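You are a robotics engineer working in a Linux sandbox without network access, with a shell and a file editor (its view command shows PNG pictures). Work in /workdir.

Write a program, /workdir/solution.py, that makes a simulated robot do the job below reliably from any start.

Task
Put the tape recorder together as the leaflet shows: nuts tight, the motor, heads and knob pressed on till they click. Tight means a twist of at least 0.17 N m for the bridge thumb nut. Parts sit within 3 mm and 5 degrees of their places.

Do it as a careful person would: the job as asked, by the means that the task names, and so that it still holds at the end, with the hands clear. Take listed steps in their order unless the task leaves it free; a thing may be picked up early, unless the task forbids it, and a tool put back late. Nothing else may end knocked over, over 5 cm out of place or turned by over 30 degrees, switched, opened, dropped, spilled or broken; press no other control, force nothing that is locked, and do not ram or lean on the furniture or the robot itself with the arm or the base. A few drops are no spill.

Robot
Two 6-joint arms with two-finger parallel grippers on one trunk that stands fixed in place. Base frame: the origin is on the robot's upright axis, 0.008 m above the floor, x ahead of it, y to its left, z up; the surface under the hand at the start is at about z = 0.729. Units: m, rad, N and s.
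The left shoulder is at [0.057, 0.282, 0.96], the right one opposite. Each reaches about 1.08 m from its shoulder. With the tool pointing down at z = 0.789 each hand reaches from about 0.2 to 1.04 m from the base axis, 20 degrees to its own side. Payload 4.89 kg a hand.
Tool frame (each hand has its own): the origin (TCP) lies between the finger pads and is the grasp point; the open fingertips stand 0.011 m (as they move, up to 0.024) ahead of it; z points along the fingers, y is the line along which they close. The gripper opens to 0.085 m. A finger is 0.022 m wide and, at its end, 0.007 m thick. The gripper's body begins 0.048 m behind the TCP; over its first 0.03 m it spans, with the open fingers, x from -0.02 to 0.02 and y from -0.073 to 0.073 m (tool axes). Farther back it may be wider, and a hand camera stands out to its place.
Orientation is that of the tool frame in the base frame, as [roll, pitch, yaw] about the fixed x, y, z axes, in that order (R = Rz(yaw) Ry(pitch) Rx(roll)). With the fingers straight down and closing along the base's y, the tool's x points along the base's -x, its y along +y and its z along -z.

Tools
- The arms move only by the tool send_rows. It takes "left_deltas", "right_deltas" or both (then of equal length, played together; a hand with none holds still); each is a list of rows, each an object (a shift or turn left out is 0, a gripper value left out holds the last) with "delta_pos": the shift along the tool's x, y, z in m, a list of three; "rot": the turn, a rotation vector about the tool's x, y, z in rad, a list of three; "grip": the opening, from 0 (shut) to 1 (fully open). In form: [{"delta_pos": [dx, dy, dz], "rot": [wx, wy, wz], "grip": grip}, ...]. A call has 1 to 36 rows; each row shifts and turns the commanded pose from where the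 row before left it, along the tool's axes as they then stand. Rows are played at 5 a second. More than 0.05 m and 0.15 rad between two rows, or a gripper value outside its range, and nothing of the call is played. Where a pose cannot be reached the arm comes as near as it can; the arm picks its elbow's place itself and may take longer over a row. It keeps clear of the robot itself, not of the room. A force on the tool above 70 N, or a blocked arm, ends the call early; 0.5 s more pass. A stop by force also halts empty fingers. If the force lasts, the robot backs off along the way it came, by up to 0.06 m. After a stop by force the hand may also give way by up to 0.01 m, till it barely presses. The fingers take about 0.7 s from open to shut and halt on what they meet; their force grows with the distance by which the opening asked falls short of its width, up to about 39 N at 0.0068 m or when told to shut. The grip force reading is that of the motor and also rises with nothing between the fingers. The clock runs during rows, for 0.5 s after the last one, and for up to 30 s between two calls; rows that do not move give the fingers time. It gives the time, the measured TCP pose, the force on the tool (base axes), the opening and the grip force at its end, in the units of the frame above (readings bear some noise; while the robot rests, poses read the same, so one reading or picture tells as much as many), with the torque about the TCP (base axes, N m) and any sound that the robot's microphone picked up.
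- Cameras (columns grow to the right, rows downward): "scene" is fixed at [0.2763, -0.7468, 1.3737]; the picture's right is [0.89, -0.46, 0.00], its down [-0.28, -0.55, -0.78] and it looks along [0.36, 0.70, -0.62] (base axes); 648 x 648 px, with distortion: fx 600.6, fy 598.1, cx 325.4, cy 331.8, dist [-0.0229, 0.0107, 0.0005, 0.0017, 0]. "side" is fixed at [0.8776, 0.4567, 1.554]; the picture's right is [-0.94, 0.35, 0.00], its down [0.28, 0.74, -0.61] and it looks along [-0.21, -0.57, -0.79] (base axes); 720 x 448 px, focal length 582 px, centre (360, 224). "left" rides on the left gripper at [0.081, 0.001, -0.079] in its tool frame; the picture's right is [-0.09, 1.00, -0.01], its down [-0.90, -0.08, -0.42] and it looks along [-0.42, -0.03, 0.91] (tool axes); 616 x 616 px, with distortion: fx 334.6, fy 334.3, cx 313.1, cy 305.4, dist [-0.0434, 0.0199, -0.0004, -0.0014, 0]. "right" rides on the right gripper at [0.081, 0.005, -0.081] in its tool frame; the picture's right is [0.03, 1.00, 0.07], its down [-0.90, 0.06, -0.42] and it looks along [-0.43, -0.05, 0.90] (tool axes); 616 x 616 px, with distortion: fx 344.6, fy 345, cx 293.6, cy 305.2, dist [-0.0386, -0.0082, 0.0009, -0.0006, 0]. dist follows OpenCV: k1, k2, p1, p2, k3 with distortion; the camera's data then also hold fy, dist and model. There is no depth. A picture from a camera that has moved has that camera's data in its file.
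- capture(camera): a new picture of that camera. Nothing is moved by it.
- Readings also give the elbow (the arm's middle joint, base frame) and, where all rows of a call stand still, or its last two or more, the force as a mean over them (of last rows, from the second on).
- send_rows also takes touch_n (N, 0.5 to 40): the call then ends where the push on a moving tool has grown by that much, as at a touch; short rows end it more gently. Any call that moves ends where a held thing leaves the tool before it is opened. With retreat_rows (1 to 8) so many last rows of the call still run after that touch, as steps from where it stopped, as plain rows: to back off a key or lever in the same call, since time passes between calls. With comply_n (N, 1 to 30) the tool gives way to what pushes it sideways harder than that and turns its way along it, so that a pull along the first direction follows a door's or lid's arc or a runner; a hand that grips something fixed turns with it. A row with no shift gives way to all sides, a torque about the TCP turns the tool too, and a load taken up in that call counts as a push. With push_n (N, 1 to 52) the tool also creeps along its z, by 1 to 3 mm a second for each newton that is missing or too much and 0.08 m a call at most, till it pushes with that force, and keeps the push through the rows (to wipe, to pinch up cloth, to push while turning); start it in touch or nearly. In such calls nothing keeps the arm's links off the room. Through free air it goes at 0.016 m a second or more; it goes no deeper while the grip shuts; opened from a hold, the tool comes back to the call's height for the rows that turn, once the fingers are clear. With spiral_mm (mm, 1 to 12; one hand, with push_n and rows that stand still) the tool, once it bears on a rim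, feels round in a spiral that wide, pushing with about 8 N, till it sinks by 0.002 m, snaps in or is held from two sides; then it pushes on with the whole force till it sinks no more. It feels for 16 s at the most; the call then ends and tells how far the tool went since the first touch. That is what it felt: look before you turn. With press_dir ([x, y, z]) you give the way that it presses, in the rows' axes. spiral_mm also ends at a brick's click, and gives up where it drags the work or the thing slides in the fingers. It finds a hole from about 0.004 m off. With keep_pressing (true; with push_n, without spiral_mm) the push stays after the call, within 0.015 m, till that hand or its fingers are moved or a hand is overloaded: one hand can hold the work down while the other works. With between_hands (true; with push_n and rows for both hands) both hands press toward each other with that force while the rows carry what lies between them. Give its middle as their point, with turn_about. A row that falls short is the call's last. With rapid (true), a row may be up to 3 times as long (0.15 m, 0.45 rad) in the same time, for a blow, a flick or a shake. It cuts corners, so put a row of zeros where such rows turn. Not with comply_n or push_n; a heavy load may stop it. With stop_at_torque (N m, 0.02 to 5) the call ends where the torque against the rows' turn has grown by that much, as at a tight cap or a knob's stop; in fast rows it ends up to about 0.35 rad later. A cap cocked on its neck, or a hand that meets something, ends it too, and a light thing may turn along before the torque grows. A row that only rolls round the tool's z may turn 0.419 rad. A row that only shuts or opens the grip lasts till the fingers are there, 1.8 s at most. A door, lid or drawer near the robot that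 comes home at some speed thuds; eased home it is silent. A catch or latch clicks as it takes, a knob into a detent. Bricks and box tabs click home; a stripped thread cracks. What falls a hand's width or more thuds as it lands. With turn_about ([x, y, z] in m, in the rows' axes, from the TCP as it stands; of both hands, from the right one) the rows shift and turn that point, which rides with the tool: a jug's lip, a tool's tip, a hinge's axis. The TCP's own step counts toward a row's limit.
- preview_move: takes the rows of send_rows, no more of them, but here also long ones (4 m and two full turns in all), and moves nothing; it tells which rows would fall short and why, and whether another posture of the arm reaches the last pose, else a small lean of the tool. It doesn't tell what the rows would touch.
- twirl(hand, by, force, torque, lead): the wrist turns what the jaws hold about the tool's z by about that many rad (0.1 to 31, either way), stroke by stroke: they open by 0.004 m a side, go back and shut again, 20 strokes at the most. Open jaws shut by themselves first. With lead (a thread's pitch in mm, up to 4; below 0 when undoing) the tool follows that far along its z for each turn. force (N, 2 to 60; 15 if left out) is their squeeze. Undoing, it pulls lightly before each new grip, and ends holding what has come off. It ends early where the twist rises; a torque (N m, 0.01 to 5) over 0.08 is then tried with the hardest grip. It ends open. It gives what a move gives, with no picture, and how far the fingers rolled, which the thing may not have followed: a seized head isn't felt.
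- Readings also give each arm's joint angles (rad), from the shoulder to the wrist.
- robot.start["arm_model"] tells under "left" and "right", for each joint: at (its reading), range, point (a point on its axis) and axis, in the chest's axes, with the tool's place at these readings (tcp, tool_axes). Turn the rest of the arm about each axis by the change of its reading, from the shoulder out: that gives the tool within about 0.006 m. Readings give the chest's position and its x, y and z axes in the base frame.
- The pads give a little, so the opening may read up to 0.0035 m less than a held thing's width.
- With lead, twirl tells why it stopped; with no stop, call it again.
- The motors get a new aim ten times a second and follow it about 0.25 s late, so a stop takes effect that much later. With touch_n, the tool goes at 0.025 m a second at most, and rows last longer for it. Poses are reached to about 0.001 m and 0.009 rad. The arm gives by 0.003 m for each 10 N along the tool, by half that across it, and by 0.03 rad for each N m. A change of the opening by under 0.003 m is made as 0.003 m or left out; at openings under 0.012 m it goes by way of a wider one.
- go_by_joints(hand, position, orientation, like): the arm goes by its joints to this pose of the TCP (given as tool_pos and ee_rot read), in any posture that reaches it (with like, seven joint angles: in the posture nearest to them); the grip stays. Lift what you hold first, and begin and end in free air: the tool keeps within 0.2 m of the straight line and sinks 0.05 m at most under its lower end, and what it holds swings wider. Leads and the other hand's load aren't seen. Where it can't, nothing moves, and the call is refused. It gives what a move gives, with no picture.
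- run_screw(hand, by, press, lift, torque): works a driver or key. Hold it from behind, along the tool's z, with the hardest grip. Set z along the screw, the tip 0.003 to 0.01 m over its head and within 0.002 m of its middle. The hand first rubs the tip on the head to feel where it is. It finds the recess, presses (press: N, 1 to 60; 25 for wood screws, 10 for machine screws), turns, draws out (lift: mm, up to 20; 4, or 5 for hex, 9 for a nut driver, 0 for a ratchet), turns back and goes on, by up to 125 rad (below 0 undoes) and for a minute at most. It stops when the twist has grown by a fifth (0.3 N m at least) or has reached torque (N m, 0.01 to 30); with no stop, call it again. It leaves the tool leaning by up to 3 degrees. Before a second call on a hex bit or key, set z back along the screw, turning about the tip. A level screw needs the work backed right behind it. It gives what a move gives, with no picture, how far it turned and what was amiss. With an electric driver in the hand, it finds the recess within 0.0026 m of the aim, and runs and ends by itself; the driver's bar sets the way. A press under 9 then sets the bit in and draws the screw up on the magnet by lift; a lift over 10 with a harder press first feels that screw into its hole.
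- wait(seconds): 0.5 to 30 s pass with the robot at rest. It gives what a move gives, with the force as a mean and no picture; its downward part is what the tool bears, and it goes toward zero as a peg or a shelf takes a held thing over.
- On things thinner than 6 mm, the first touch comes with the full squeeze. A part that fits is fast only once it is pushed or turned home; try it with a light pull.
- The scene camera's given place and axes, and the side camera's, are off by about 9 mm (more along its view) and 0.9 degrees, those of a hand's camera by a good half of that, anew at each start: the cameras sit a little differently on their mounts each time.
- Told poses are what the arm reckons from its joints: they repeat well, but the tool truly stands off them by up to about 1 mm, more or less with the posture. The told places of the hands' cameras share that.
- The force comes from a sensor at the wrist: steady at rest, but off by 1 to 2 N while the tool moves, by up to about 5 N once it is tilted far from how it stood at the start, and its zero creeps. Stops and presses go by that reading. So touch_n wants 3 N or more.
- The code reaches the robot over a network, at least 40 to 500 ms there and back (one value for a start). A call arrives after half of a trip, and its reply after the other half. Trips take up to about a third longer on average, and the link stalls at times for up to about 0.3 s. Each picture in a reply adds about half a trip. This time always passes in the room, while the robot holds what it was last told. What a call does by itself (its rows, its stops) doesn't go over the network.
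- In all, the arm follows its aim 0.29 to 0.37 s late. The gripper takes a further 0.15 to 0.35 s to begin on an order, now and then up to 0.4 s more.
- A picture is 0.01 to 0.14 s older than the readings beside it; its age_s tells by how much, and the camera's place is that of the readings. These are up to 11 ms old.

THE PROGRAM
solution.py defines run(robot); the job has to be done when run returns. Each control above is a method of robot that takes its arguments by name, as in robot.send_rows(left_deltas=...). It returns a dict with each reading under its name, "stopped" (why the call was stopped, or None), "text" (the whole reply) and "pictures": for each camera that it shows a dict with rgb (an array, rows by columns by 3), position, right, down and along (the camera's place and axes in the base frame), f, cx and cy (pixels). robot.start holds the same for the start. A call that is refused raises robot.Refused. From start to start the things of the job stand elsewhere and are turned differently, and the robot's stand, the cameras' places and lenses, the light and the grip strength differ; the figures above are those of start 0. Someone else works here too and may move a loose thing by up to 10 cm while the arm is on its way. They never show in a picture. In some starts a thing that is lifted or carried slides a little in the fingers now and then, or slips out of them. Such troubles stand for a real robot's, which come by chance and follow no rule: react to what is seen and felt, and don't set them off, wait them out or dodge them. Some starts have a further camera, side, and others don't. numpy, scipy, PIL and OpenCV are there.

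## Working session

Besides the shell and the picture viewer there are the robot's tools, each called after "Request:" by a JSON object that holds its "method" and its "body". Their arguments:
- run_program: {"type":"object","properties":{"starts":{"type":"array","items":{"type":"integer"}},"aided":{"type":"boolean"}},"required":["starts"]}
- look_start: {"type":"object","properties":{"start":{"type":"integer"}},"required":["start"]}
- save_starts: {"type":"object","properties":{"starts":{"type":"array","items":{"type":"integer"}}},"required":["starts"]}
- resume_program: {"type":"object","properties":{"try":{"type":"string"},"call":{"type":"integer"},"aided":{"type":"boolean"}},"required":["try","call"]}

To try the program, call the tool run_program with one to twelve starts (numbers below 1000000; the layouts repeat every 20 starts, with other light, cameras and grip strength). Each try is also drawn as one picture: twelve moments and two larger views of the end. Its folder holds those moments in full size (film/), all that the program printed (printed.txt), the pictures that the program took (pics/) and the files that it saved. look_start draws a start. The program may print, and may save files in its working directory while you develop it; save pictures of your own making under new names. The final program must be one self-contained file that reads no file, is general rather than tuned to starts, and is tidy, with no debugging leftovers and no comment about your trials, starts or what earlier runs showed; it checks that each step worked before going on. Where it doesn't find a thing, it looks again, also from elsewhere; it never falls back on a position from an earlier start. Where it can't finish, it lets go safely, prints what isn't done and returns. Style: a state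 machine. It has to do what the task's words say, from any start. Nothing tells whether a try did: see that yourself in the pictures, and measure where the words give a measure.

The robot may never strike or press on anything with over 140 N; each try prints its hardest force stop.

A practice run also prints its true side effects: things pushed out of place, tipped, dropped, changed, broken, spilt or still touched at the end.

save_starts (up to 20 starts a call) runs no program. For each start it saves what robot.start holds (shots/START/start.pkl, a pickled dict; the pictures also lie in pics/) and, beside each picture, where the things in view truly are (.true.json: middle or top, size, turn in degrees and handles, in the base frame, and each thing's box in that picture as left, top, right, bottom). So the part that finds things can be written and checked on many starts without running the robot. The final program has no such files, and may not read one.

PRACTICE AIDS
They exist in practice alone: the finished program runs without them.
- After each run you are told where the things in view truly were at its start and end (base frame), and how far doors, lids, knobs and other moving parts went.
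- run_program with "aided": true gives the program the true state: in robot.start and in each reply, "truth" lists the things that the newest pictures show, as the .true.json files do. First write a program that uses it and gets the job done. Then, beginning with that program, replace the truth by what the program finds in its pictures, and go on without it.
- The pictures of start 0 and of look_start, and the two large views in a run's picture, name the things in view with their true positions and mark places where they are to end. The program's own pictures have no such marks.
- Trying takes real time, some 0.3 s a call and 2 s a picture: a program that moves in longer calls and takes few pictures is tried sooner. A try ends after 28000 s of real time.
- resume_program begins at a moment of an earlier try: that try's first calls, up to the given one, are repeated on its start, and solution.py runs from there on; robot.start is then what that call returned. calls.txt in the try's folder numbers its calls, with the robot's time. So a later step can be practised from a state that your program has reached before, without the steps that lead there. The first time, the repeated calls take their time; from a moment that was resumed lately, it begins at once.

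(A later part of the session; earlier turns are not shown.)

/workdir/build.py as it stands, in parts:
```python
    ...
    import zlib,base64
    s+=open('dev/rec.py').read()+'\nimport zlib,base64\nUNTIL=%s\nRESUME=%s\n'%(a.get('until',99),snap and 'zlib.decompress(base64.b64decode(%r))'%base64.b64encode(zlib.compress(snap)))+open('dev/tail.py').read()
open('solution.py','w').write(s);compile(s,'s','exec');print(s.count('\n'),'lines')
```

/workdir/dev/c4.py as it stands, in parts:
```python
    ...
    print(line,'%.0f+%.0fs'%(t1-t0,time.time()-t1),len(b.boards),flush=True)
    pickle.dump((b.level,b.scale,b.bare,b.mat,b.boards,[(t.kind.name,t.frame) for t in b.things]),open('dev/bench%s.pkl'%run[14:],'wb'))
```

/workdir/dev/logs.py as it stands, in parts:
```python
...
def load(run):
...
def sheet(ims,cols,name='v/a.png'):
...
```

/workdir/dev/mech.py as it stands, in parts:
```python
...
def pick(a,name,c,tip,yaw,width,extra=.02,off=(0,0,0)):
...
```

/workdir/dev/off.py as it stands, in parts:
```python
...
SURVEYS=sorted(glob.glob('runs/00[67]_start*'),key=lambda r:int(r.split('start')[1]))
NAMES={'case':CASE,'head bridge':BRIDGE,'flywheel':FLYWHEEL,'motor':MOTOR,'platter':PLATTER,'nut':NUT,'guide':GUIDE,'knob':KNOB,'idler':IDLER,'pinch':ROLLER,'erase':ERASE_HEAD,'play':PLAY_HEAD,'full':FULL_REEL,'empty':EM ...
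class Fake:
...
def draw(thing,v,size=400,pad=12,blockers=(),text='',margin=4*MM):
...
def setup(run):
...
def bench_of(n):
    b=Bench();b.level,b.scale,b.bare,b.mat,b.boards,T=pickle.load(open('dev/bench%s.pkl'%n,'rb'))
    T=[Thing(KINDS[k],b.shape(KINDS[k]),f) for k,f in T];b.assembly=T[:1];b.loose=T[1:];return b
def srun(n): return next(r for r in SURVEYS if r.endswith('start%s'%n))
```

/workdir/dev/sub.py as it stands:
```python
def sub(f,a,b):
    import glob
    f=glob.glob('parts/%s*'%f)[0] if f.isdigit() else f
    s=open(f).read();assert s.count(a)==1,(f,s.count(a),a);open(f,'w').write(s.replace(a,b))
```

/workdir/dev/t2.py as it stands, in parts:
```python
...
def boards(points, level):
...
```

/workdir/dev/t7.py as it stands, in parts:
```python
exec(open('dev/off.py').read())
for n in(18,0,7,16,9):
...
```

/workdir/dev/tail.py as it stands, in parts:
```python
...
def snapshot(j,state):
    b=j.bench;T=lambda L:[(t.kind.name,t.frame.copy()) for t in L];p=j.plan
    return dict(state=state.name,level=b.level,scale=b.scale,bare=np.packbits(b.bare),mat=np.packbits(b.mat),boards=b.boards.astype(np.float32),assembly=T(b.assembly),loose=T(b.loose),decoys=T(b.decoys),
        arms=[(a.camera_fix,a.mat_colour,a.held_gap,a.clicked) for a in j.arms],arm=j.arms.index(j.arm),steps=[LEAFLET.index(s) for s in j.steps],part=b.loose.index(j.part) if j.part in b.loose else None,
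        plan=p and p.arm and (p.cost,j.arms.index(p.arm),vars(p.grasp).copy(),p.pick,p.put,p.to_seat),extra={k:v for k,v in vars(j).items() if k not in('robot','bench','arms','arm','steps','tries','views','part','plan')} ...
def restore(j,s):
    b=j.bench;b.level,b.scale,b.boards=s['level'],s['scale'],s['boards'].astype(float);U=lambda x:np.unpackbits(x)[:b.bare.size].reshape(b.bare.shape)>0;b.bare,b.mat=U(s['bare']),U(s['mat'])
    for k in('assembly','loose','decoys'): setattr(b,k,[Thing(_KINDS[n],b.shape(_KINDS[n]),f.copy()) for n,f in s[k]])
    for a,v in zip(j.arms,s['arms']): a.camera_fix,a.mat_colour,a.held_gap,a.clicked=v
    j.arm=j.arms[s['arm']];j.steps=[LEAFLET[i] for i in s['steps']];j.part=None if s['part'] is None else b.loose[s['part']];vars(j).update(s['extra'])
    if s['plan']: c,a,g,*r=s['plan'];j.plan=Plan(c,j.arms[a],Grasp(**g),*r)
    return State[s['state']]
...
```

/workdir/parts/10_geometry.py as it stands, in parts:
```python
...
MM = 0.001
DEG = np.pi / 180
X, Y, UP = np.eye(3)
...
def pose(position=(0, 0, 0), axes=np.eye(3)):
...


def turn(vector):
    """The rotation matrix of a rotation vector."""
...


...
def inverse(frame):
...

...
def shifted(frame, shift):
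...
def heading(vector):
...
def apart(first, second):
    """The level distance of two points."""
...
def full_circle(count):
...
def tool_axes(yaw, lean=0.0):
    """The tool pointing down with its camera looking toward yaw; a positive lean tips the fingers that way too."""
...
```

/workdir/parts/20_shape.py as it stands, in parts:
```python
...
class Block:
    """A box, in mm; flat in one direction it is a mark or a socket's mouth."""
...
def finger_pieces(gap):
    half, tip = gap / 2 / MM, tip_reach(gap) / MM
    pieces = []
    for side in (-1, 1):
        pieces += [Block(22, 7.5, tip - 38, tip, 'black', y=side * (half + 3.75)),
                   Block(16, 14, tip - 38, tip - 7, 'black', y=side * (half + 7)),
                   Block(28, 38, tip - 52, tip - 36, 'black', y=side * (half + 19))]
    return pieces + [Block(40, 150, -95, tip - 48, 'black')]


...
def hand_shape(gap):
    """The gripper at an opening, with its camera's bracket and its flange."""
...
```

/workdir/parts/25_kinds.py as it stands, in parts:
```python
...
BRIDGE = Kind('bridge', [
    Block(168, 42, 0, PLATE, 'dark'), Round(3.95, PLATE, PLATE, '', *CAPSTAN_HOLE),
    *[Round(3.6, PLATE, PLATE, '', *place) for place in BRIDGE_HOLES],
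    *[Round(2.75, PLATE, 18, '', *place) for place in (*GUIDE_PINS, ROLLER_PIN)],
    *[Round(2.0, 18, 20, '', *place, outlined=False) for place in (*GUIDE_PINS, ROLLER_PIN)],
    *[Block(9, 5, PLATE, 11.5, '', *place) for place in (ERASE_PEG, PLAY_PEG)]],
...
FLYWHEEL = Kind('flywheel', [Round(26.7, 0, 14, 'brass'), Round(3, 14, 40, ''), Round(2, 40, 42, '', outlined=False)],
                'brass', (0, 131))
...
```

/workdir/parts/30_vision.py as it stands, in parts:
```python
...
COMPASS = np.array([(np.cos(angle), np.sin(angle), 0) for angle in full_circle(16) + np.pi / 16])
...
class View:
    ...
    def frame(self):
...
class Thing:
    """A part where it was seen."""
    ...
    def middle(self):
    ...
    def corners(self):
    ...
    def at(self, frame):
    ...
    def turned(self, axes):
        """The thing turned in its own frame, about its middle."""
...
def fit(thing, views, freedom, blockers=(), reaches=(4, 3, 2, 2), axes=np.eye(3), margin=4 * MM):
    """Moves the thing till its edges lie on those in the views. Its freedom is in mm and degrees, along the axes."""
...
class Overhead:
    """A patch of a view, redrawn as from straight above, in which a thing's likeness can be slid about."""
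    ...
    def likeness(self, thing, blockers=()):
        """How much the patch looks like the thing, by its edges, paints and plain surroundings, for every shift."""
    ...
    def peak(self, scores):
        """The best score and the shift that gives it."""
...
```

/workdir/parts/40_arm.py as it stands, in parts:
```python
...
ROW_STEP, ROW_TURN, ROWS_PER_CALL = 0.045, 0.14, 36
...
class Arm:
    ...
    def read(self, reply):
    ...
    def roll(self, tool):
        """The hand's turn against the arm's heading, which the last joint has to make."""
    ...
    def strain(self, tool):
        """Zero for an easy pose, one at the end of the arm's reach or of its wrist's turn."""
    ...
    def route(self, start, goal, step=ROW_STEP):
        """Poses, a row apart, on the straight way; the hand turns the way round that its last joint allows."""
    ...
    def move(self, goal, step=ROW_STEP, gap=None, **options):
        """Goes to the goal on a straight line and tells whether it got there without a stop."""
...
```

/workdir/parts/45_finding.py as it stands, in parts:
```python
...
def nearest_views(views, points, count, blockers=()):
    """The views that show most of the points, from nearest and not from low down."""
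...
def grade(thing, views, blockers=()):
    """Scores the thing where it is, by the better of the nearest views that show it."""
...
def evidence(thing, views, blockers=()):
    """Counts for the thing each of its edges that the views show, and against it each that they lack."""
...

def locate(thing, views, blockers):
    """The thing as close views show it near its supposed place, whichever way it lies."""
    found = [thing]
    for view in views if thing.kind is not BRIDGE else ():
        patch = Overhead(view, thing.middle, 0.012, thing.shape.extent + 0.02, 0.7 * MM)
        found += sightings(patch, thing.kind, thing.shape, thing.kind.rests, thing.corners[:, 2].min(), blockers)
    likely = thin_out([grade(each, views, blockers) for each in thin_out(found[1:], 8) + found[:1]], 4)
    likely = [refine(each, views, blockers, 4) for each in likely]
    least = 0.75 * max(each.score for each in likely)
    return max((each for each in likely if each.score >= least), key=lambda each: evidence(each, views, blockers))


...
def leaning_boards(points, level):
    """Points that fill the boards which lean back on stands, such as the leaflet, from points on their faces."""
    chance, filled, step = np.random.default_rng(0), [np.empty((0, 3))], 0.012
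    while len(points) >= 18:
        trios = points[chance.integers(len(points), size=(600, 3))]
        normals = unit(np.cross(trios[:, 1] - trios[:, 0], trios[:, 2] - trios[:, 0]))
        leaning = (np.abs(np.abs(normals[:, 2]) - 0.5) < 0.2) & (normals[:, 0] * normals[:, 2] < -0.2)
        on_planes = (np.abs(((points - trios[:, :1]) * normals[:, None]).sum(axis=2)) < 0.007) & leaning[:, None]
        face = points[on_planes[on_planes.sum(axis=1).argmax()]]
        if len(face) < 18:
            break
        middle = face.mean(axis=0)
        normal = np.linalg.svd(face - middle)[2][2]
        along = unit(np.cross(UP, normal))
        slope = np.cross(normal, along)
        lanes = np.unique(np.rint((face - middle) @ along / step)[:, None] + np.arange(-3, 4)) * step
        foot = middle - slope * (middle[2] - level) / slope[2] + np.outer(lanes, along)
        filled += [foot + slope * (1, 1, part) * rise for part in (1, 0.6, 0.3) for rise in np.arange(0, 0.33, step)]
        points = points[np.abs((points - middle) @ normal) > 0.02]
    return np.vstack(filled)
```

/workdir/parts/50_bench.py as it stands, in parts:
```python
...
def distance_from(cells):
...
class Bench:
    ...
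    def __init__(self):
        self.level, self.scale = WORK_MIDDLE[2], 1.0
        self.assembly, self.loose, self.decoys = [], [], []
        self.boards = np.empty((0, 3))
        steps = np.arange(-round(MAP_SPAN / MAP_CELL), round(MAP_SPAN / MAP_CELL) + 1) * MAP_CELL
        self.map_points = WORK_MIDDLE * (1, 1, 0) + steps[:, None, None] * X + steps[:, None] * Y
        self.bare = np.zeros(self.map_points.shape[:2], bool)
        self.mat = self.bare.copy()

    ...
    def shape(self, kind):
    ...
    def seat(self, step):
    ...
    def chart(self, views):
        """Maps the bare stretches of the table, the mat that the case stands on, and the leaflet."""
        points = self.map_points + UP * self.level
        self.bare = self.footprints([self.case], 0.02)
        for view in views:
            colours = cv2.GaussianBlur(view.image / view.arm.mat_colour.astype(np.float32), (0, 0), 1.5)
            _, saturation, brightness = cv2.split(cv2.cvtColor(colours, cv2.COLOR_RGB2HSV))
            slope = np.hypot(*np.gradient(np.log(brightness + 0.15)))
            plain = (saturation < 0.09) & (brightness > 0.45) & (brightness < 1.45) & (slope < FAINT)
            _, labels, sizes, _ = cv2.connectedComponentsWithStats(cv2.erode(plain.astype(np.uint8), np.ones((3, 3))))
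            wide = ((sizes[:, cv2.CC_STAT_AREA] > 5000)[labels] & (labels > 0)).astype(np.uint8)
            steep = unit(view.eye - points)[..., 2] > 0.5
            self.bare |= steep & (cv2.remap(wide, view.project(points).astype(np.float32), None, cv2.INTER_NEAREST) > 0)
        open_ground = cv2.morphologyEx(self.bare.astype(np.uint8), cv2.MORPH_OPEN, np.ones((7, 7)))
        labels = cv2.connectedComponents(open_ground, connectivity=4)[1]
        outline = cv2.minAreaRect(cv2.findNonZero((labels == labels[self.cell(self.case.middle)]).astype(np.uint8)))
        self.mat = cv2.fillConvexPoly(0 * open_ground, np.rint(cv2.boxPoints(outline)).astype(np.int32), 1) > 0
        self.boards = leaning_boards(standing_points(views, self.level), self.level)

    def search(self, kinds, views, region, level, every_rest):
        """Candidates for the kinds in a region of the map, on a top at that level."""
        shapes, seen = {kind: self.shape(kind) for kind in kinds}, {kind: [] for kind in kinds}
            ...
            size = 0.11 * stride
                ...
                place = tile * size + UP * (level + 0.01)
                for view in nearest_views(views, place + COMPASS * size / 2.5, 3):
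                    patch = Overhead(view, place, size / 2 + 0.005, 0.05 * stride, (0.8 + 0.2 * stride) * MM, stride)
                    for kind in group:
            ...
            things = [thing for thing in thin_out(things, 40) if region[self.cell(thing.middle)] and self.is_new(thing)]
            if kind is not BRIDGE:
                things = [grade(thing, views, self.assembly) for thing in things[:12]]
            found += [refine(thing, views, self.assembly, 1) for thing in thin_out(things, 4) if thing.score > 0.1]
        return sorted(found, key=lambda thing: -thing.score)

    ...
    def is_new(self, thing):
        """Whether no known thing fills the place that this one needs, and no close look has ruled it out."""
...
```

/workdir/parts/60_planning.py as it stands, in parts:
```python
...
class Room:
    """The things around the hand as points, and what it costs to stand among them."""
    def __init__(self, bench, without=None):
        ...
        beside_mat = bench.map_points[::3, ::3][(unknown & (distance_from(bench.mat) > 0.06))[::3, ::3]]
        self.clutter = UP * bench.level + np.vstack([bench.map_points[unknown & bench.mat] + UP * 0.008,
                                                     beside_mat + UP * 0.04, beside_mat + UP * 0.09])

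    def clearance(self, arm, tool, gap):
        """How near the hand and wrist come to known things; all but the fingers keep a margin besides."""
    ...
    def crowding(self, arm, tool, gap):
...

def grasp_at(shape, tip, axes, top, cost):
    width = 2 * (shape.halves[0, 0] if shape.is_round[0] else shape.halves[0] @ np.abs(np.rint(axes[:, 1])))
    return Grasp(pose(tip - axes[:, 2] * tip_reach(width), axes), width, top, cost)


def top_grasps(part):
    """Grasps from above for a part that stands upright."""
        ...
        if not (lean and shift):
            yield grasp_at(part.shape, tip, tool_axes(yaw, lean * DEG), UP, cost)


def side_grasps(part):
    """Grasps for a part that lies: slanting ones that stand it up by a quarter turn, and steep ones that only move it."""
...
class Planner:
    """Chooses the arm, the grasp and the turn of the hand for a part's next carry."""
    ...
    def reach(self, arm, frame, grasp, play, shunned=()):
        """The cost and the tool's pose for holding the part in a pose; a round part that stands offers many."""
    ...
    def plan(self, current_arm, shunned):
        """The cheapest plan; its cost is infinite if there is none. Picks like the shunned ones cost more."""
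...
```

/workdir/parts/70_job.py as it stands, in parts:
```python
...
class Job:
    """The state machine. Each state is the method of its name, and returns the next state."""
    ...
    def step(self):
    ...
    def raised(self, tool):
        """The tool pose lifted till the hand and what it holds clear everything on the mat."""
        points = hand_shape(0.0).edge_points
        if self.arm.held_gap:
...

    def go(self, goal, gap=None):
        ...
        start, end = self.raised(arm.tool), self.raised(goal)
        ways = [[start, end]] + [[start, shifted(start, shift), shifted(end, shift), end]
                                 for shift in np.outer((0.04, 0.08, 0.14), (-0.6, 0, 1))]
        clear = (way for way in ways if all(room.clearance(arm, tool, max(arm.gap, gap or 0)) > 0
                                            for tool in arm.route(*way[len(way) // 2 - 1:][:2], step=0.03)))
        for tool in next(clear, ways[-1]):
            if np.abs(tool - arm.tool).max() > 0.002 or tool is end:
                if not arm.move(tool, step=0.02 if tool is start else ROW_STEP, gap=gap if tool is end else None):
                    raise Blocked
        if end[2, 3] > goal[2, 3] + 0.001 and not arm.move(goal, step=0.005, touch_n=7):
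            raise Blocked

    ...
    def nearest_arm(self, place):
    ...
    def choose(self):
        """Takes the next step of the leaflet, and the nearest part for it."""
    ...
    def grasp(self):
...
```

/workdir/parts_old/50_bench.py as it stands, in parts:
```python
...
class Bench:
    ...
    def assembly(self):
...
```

```bash
cd /workdir && cat > dev/t6.py <<'E'
exec(open('dev/off.py').read())
ims=[]
for n in(18,7,14):
    arms,views,truth,case,sc=setup(srun(n));b=bench_of(n);b.loose=[]
    t=[t for t in truth if 'head bridge' in t['name']][0];r0=refine;s0=sightings
    def refine(th,*a):
        r=r0(th,*a);print(n,'%.2f d%.0f -> %.2f d%.0f tilt %.0f'%(th.score,1000*apart(th.middle,t['centre']),r.score,1000*apart(r.middle,t['centre']),r.tilt/DEG),b.is_new(r));return r
    def sightings(p,*a):
        r=s0(p,*a)
        if np.abs(p.middle-t['centre'])[:2].max()<.115: print('  tile',p.middle,views.index(p.view),[('%.2f'%x.score,int(1000*apart(x.middle,t['centre']))) for x in r])
        return r
    F=b.search([BRIDGE],views,distance_from(b.mat)<.035,b.level,False);refine=r0;sightings=s0
    m=min(F,key=lambda f:apart(f.middle,t['centre']));print(t['centre'],m.middle*1000)
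    for v in nearest_views(views,m.corners,3,[case]): ims.append(draw(m,v,630,text='%.2f'%m.score)[130:500])
sheet(ims,3)
E
cat > dev/p1.py <<'E'
exec(open('dev/off.py').read())
for run in SURVEYS:
    n=int(run[14:]);j=Job(Fake(pickle.load(open('shots/%d/start.pkl'%n,'rb'))));b=j.bench=bench_of(n);line='%d: '%n;T=0
    while j.steps:
        parts=[t for t in b.loose if t.kind is j.step.kind]
        if not parts: b.assembly.append(Thing(j.step.kind,b.shape(j.step.kind),j.seat));j.steps.pop(0);continue
        j.choose();line+=j.part.kind.name[:3]
        for k in range(4):
            t0=time.time();p=Planner(b,j.arms,j.part,j.seat).plan(j.nearest_arm(j.part.middle),[]);T=max(T,time.time()-t0)
            if not p.arm: line+=' NONE';break
            line+=' %s%.1f'%(p.arm.side[0],p.cost)+('/%.0f'%(np.arccos(min(1,-p.pick[2,2]))/DEG) if p.pick[2,2]>-.99 else '');j.part.frame=p.put@inverse(p.grasp.tool);j.arm=p.arm
            if p.to_seat: break
        line+='|';j.part.frame=j.seat;b.loose.remove(j.part);b.assembly.append(j.part);j.steps.pop(0)
    print(line,'%.0fs'%T,flush=True)
E
python dev/t6.py > /tmp/a.txt 2>&1 & python dev/p1.py; wait; cat /tmp/a.txt
```

```text
0: mot l3.3/42 l0.2|fly l0.2|idl r0.1|pla r0.0|pla r0.6|bri l0.2|thu r0.0|thu l0.3|pla l3.3/48 l0.3|era r9.3/20 r3.2/48 r0.1|tap r3.8|tap r2.7|pin r3.0|emp r0.0|ful r0.0|kno r0.2| 1s
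1: mot l3.9/25 l0.1|fly l0.0|idl r0.2|pla l0.0|pla l0.0|bri l0.1|thu l0.0|thu l0.1|pla l6.3 l3.3/41 l0.1|era l3.5/50 l1.4/15|tap l2.6|tap l2.3|pin l2.8|emp l0.0|ful r0.4|kno r0.1| 1s
2: mot l3.5/33 l0.1|fly l0.0|idl r0.2|pla l0.0|pla r0.1|bri r0.2|thu r0.2|thu r0.1|pla r4.1/49 r0.2|era r3.4/49 r0.3|tap l2.7|tap r2.4|pin l3.7|emp l0.2|ful l0.0|kno l0.2| 2s
3: mot l4.0/41 l0.1|fly l0.0|idl r0.2|pla l0.0|pla l0.0|bri r0.3|thu l0.0|thu r0.4|pla l3.3/48 l0.1|era l3.4/41 l0.1|tap r2.1|tap r1.6|pin r2.3|emp r0.1|ful l0.0|kno r0.1| 1s
5: mot l3.2/41 l0.1|fly l0.1|idl r0.0|pla r1.0/15|pla l1.1/15|bri l0.2|thu l0.0|thu r0.0|pla l5.0/33 l0.2|era r3.6/41 r0.1|tap r3.8|tap r2.7|pin r3.0|emp r0.0|ful l1.0/15|kno r0.2| 1s
7: mot l6.5 l3.4/41 l0.0|fly NONE|idl r0.1|pla l0.4|pla r0.3|bri r0.2/16|thu l0.0|thu l0.1|pla r3.3/49 r0.2|era r8.8 r3.3/41 r0.1|tap l2.2|tap r1.8|pin l2.4|emp r0.4|ful r0.8|kno l0.2| 1s
8: mot l3.2/41 l0.0|fly l0.0|idl l0.0|pla r0.0|pla l0.1|bri r0.1|thu l0.0|thu l0.0|pla r6.4 r3.2/49 r0.1|era r3.6/41 l0.6|tap r2.7|tap r2.4|pin r2.9|emp r0.0|ful r0.0|kno r0.1| 1s
9: mot r3.2/40 r0.1|fly l0.1|idl l0.2|pla r0.0|pla r0.0|bri r0.1|thu r0.1|thu r0.0|pla r3.6/48 r0.1|era r3.4/49 r0.1|tap r2.9|tap r2.5|pin r3.0|emp r1.3/14|ful l0.0|kno r1.6/15| 1s
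12: mot l3.3/41 l0.1|fly l0.1|idl l0.1|pla l0.0|pla r0.0|bri r0.2|thu l0.0|thu l0.1|pla r6.8 r3.2/49 r0.1|era r6.5 r3.2/49 r0.1|tap r2.1|tap r1.7|pin r2.2|emp r0.0|ful r0.0|kno r0.0| 1s
14: mot l3.5/42 r0.4|fly l2.1/14|idl r0.5|pla r0.0|pla r1.0/15|bri NONE|thu r0.0|thu r0.1|pla l3.4/49 r0.7|era l3.8/48 l1.2/15|tap r2.4|tap r2.0|pin r2.6|emp l2.1/30|ful r0.0|kno r1.6/15| 1s
16: mot r3.8/41 r0.1|fly l0.1|idl l0.1|pla r0.0|pla r0.0|bri r0.9|thu r0.1|thu r0.0|pla r6.4 r3.2/49 r0.1|era l3.2/41 l0.2|tap r2.8|tap r2.3|pin l3.0|emp r0.0|ful l3.9/29|kno r0.5| 1s
18: mot l3.2/41 l0.1|fly l2.2/30|idl r0.0|pla r0.0|pla r0.0|bri r0.6|thu r0.1|thu r0.0|pla l6.4 l3.3/49 l0.2|era r6.4/33 r0.1|tap l3.8|tap r2.7|pin l3.0|emp r0.0|ful r0.0|kno r0.2| 1s
  tile [0.66 0.   0.75] 1 [('0.27', 70), ('0.25', 33)]
  tile [0.66 0.   0.75] 11 [('0.34', 99), ('0.27', 122)]
  tile [0.66 0.   0.75] 3 [('0.34', 4), ('0.34', 27)]
18 0.39 d10 -> 0.18 d7 tilt 3 True
18 0.38 d388 -> 0.16 d387 tilt 10 True
18 0.34 d458 -> 0.12 d459 tilt 16 True
18 0.34 d416 -> 0.11 d417 tilt 1 True
[0.571, -0.099, 0.755] [ 571.89 -106.09  749.07]
  tile [0.66 0.   0.75] 9 [('0.42', 3), ('0.27', 35)]
  tile [0.66 0.   0.75] 10 [('0.42', 5), ('0.28', 33)]
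  tile [0.66 0.   0.75] 12 [('0.39', 3), ('0.28', 34)]
7 0.42 d6 -> 0.21 d5 tilt 16 True
7 0.35 d518 -> 0.13 d519 tilt 13 True
7 0.31 d394 -> 0.09 d393 tilt 26 True
7 0.31 d463 -> 0.15 d465 tilt 2 True
[0.619, 0.007, 0.759] [614.5    5.12 755.09]
  tile [0.66 0.   0.74] 4 [('0.56', 3), ('0.29', 33)]
  tile [0.66 0.   0.74] 12 [('0.55', 5), ('0.34', 25)]
  tile [0.66 0.   0.74] 0 [('0.55', 5), ('0.26', 26)]
14 0.56 d3 -> 0.35 d2 tilt 9 True
14 0.34 d25 -> 0.10 d26 tilt 15 True
14 0.32 d402 -> 0.10 d402 tilt 16 True
14 0.32 d85 -> 0.14 d86 tilt 6 True
[0.673, -0.083, 0.751] [674.49 -83.6  752.27]
```

View /workdir/v/a.png

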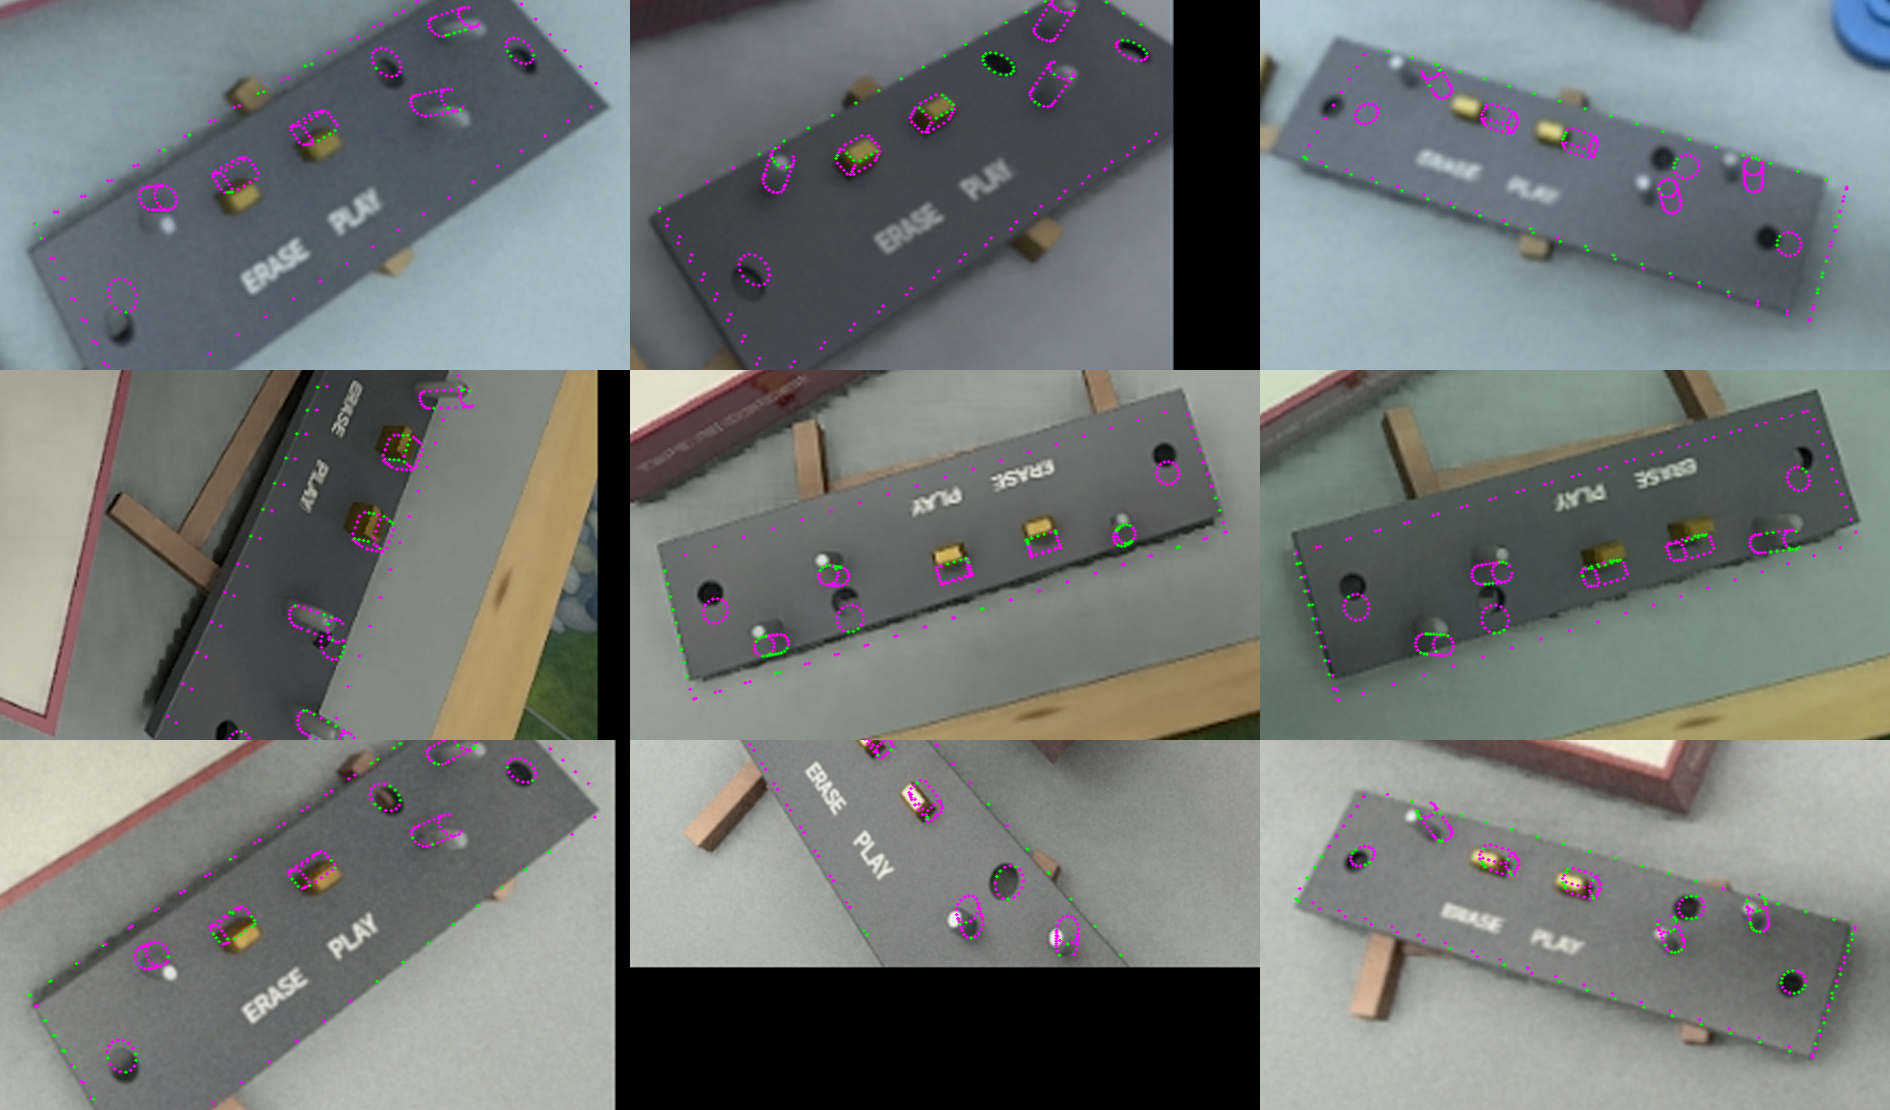

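```bash
cd /workdir && python - <<'E'
exec(open('dev/sub.py').read())
s=open('parts/45_finding.py').read()
a=s.index('def refine(');b=s.index('def locate(')
s=s[:a]+'''def propped(bridge, views):
    """The bridge lifted and tilted as the views together show it best, for it may lie on its rest or lean against it."""
    patches = [Overhead(view, bridge.middle, 0.015, 0.1, 1.2 * MM, 2) for view in views]
    tilts = [(0, 0), (10, 0), (-10, 0), (20, 0), (-20, 0), (0, 4), (0, -4)]
    level = bridge.turned(bridge.frame[:3, :3].T @ turn(UP * heading(bridge.frame[:3, 0])))
    found = []
    for lift, tilt, yaw in itertools.product(np.arange(-3, 13, 3) * MM, tilts, (-2, 0, 2)):
        thing = level.at(shifted(level.frame, UP * lift)).turned(turn(np.array([*tilt, yaw]) * DEG))
        score, shift = patches[0].peak(sum(patch.likeness(thing) for patch in patches))
        found.append((score, shifted(thing.frame, shift)))
    return bridge.at(max(found, key=lambda entry: entry[0])[1])


def refine(thing, views, blockers, tilting):
    """Fits and grades a sighting, and settles which way round it lies."""
    near = nearest_views(views, thing.corners[::3], 5, blockers)
    twins = [thing.turned(Rotation.from_euler('xyz', angles, degrees=True).as_matrix()) for angles in thing.kind.twins]
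    if thing.kind is BRIDGE and near:
        twins = [fit(propped(twin, near[:3]), near, (5, 5, 5, 10, 10, 5), blockers, (7, 6, 5, 4, 3, 2, 2)) for twin in twins]
    else:
        twins = [fit(twin, near, (3, 3, 1, tilting, tilting, 8), blockers, (4, 3, 2, 2)) for twin in twins]
    return grade(max(twins, key=lambda twin: evidence(twin, near, blockers)), views, blockers)


'''+s[b:]
open('parts/45_finding.py','w').write(s)
sub('50','''            if kind is not BRIDGE:
                things = [grade(thing, views, self.assembly) for thing in things[:12]]
''','''            things = things[:2] if kind is BRIDGE else [grade(thing, views, self.assembly) for thing in things[:12]]
''')
sub('50','place + COMPASS * size / 2.5, 3)','place + COMPASS * size / 2.5, 3 * stride)')
E
(python dev/c4.py 0 & python dev/c4.py 1; wait) | cut -c1-45,150-; cat > dev/p2.py <<'E'
exec(open('dev/off.py').read())
n=7;j=Job(Fake(pickle.load(open('shots/%d/start.pkl'%n,'rb'))));b=j.bench=bench_of(n)
p=[t for t in b.loose if t.kind is FLYWHEEL][0];print(p.middle*1000);R=Room(b,p);a=j.arms[0]
for g in top_grasps(p): print(g.cost,[(int(a.strain(T)*10),int(1000*R.clearance(a,T,g.width+.012))) for y in full_circle(12) for T in[p.frame@pose(axes=turn(UP*y))@g.tool]])
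B=b.boards[b.boards[:,2]<b.level+.001];print(np.unique(B[:,:2].round(2),axis=0)[::3].T)
arms,views,truth,case,sc=setup(srun(n));sheet([v.raw[::-1,::-1,::-1] for v in nearest_views(views,p.corners,2)],2)
n=14;j=Job(Fake(pickle.load(open('shots/%d/start.pkl'%n,'rb'))));b=j.bench=bench_of(n);j.steps=j.steps[5:]
p=[t for t in b.loose if t.kind is BRIDGE][0];R=Room(b,p);print(j.seat[:3,3]*1000)
for g in top_grasps(p): print(g.cost,[(round(a.strain(T),1),int(a.roll(T)/DEG),int(1000*R.clearance(a,T,g.width+.012))) for a in j.arms for T in[p.frame@g.tool,j.seat@g.tool]])
E
python dev/p2.py | sed 's/np.float64//g'
```

```text
0 bri 51/25|t1:0|fly 63/11|mot 24/15|pla 56,6
1 bri 49/13|t1:0|fly 68/13|mot 40/15|pla 64,5
2 bri 52/|t0:0|fly 69/|mot 47/16|pla 62,63/|t
3 bri 51/13|t1:0|fly 47/10|mot 37/14|pla 66,7
5 bri 46/12|t4:4|fly 66/|mot 30/13|pla 69,58/
7 bri 51/15|t19:20|fly 68/10|mot 34/13|pla 61
8 bri 53/18|t0:0|fly 71/|mot 31/15|pla 57,57/
9 bri 49/10|t5:4|fly 69/|mot 33/14|pla 60,55/
12 bri 50/15|t0:0|fly 67/|mot 39/13|pla 66,65
14 bri 52/14|t0:0|fly 68/|mot 42/14|pla 55,59
16 bri 52/15|t6:6|fly 66/13|mot 33/15|pla 67,2
18 bri 49/17|t0:0|fly 53/|mot 27/14|pla 61,6900
[966.06 365.44 760.91]
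0.0 [(7, -22), (7, -23), (7, -14), (7, -15), (7, -25), (7, -26), (13, -22), (8, -23), (7, -25), (7, -16), (7, -16), (7, -16)]
0.8 [(6, -23), (6, -22), (6, -15), (7, -15), (7, -25), (8, -26), (13, -22), (8, -22), (7, -25), (7, -16), (6, -14), (6, -17)]
0.8 [(8, -22), (8, -22), (7, -11), (7, -15), (6, -25), (6, -23), (13, -23), (8, -22), (6, -25), (7, -16), (7, -20), (8, -13)]
1.0 [(0, -19), (0, -22), (0, -22), (8, -25), (17, -32), (23, -31), (24, -22), (22, -23), (15, -25), (6, -25), (0, -12), (0, -20)]
1.0 [(24, -22), (22, -23), (15, -20), (6, -19), (0, -19), (5, -20), (13, -19), (8, -22), (0, -22), (8, -25), (17, -32), (23, -31)]
2.0 [(0, -15), (0, -22), (0, -21), (11, -28), (27, -47), (38, -44), (42, -20), (37, -58), (24, -44), (7, -28), (0, -21), (0, -22)]
2.0 [(42, -20), (37, -58), (24, -44), (7, -28), (0, -21), (4, -22), (13, -15), (7, -22), (0, -21), (11, -28), (27, -47), (38, -44)]
[[ 0.88  0.89  0.89  0.89  0.89  0.9   0.92  0.92  0.93  0.93  0.94  0.95  0.95  0.96  0.96  0.97  0.97  0.97  0.97  0.98  0.98  0.99  0.99]
 [ 0.6   0.46  0.5   0.54  0.57  0.43  0.26  0.3   0.21  0.25  0.18  0.11  0.14 -0.48  0.06 -0.6  -0.57 -0.53  0.   -0.07 -0.03 -0.12 -0.08]]
[ 828.99 -116.79  784.9 ]
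0.0 [(0.0, -79, 2), ((1.5), 6, 20), ((0.2), -126, 2), (0.0, -32, 20)]
0.4000000000000001 [(0.0, -80, 3), ((1.3), 6, 20), ((0.2), -127, 3), (0.0, -33, 20)]
0.4000000000000001 [(0.0, -78, 2), ((1.8), 6, 20), ((0.1), -125, 2), (0.0, -32, 20)]
0.8000000000000002 [(0.0, -81, 3), ((1.0), 6, 20), ((0.2), -128, 3), (0.0, -33, 20)]
0.8000000000000002 [(0.0, -77, 2), ((2.1), 6, 20), ((0.1), -125, 2), (0.0, -31, 20)]
6.123233995736766e-17 [(0.0, 100, 2), ((1.5), -173, 20), (0.0, 53, 2), ((0.7), 147, 20)]
0.40000000000000013 [(0.0, 101, 2), ((1.8), -173, 20), (0.0, 54, 2), ((0.7), 147, 20)]
0.40000000000000013 [(0.0, 99, 3), ((1.3), -173, 20), (0.0, 52, 3), ((0.7), 146, 20)]
0.8000000000000003 [(0.0, 102, 2), ((2.1), -173, 20), (0.0, 54, 2), ((0.7), 148, 20)]
0.8000000000000003 [(0.0, 98, 3), ((1.3), -173, 20), (0.0, 51, 3), ((0.7), 146, 20)]
```

View /workdir/v/a.png

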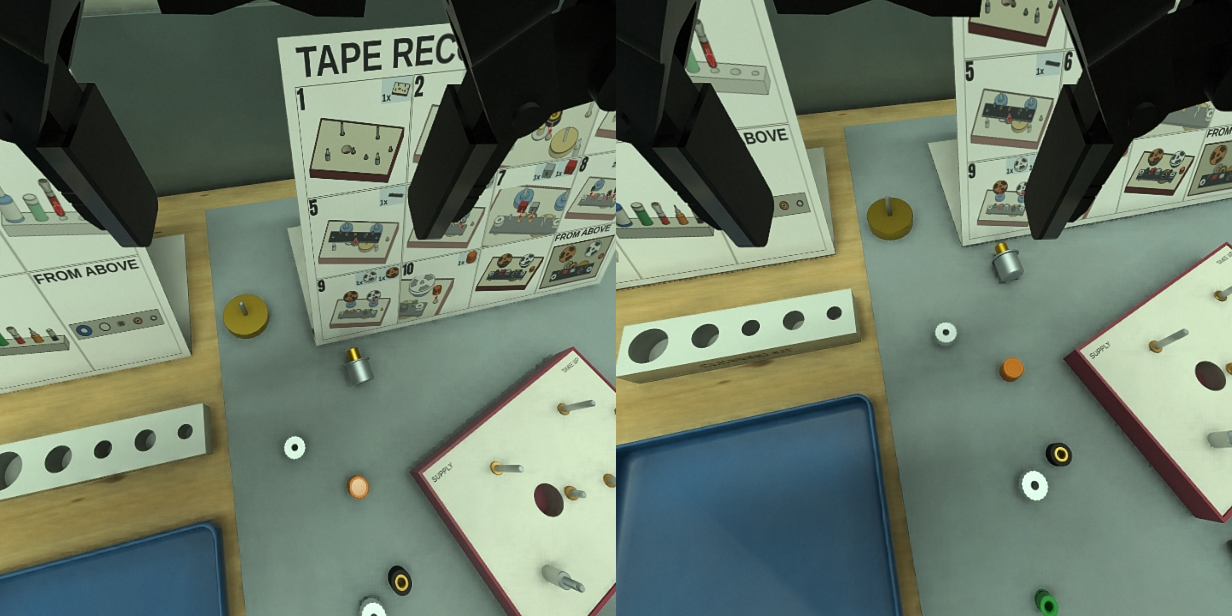

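```bash
cd /workdir && python - <<'E'
exec(open('dev/sub.py').read())
sub('20',"Block(40, 150, -95, tip - 48, 'black')","Block(40, 127 + half / 2, -95, tip - 48, 'black')")
sub('45','''    """Points that fill the boards which lean back on stands, such as the leaflet, from points on their faces."""
    chance, filled, step = np.random.default_rng(0), [np.empty((0, 3))], 0.012
''','''    """Points that fill leaning boards such as the leaflet, and points beside these, where the boards may still reach."""
    chance, step = np.random.default_rng(0), 0.012
    boards, fringes = [np.empty((0, 3))], [np.empty((0, 3))]
''')
sub('45','''        lanes = np.unique(np.rint((face - middle) @ along / step)[:, None] + np.arange(-3, 4)) * step
        foot = middle - slope * (middle[2] - level) / slope[2] + np.outer(lanes, along)
        filled += [foot + slope * (1, 1, part) * rise for part in (1, 0.6, 0.3) for rise in np.arange(0, 0.33, step)]
''','''        lanes = np.unique(np.rint((face - middle) @ along / step)[:, None] + np.arange(-4, 5))
        sure = np.isin(lanes - 3, lanes) & np.isin(lanes + 3, lanes)
        feet = middle - slope * (middle[2] - level) / slope[2] + np.outer(lanes * step, along)
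        for part, rise in itertools.product((1, 0.6, 0.3), np.arange(0, 0.33, step)):
            boards.append(feet[sure] + slope * (1, 1, part) * rise)
            fringes.append(feet[~sure] + slope * (1, 1, part) * rise)
''')
sub('45','    return np.vstack(filled)\n','    return np.vstack(boards), np.vstack(fringes)\n')
sub('50','self.boards = np.empty((0, 3))','self.boards = self.fringes = np.empty((0, 3))')
sub('50','self.boards = leaning_boards','self.boards, self.fringes = leaning_boards')
sub('60','''        self.clutter = UP * bench.level + np.vstack([bench.map_points[unknown & bench.mat] + UP * 0.008,
                                                     beside_mat + UP * 0.04, beside_mat + UP * 0.09])
''','''        clutter = [bench.map_points[unknown & bench.mat] + UP * 0.008, beside_mat + UP * 0.04, beside_mat + UP * 0.09]
        self.clutter = np.vstack([np.vstack(clutter) + UP * bench.level, bench.fringes])
''')
sub('60','''def grasp_at(shape, tip, axes, top, cost):
    width = 2 * (shape.halves[0, 0] if shape.is_round[0] else shape.halves[0] @ np.abs(np.rint(axes[:, 1])))
''','''def grasp_at(shape, tip, axes, top, cost, piece=0):
    width = 2 * shape.halves[piece] @ (X if shape.is_round[piece] else np.abs(np.rint(axes[:, 1])))
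''')
sub('60','''            yield grasp_at(part.shape, tip, tool_axes(yaw, lean * DEG), UP, cost)
''','''            yield grasp_at(part.shape, tip, tool_axes(yaw, lean * DEG), UP, cost)
            if part.kind is FLYWHEEL:
                yield grasp_at(part.shape, tip + UP * 0.018, tool_axes(yaw, lean * DEG), UP, cost + 1.5, piece=1)
''')
sub('70','''        ways = [[start, end]] + [[start, shifted(start, shift), shifted(end, shift), end]
                                 for shift in np.outer((0.04, 0.08, 0.14), (-0.6, 0, 1))]
        clear = (way for way in ways if all(room.clearance(arm, tool, max(arm.gap, gap or 0)) > 0
                                            for tool in arm.route(*way[len(way) // 2 - 1:][:2], step=0.03)))
        for tool in next(clear, ways[-1]):
            if np.abs(tool - arm.tool).max() > 0.002 or tool is end:
                if not arm.move(tool, step=0.02 if tool is start else ROW_STEP, gap=gap if tool is end else None):
                    raise Blocked
''','''        for detour in np.outer((0, 0.02, 0.05, 0.08, 0.12), UP - X):
            across = arm.route(shifted(start, detour), shifted(end, detour), 0.03)
            if all(room.crowding(arm, tool, round(max(arm.gap, gap or 0), 2)) == 0 for tool in across):
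                break
        if start[2, 3] > arm.tool[2, 3] + 0.002 and not arm.move(start, step=0.015):
            raise Blocked
        if not all(arm.move(tool, gap=gap) for tool in ([across[0], across[-1], end] if detour.any() else [end])):
            raise Blocked
''')
sub('70','hand_shape(0.0).edge_points','hand_shape(0.03).edge_points')
sub('dev/c4.py','b.boards,[(','(b.boards,b.fringes),[(')
sub('dev/off.py','b.mat,b.boards,T','b.mat,(b.boards,b.fringes),T')
sub('dev/tail.py',"boards=b.boards.astype(np.float32),","boards=b.boards.astype(np.float16),fringes=b.fringes.astype(np.float16),")
sub('dev/tail.py',";U=lambda",";b.fringes=s['fringes'].astype(float);U=lambda")
E
(python dev/c4.py 0 & python dev/c4.py 1; wait) | grep -e '!!' -e '^16'; python dev/p1.py | grep -e '^7' -e '^14' -e '^18' -e '^16' -e NONE; python build.py
```

```text
16 bri 52/15|t6:6|fly 66/13|mot 33/15|pla 67,59/|thu 64,67/23|tap 53,32/10|kno 66/16|idl 63/|pin 54/|era 64/|pla 59/34|ful 39/13|emp 43/14| 2+54s 5208
7: mot l6.3 l3.2/42 l0.0|fly l3.8|idl r0.1|pla l0.4|pla r0.3|bri r0.2/19|thu l0.0|thu l0.1|pla r3.3/49 r0.2|era r8.9 r3.3/41 r0.2|tap l2.2|tap r1.8|pin l2.4|emp r0.4|ful r0.8|kno l0.2| 1s
14: mot l3.5/42 r0.4|fly l2.1/15|idl r0.5|pla r0.0|pla r1.0/15|bri r1.1|thu r0.0|thu r0.1|pla l3.4/48 r0.7|era l3.8/48 l1.2/15|tap r2.4|tap r2.0|pin r2.6|emp l2.1/30|ful r0.0|kno r1.6/15| 1s
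16: mot r4.1/41 r0.1|fly l0.1|idl l0.1|pla r0.0|pla r0.0|bri r0.9|thu r0.1|thu r0.0|pla r6.4 r3.2/49 r0.1|era l3.2/41 l0.2|tap r2.8|tap r2.3|pin l3.0|emp r0.0|ful l3.2/29|kno r0.5| 1s
18: mot l3.2/41 l0.1|fly l2.6/30|idl r0.0|pla r0.0|pla r0.0|bri r0.1|thu r0.1|thu r0.0|pla l6.4 l3.3/49 l0.2|era r6.3/33 r0.4|tap l3.8|tap r2.7|pin l3.0|emp r0.0|ful r0.0|kno r0.2| 1s
1825 lines
```

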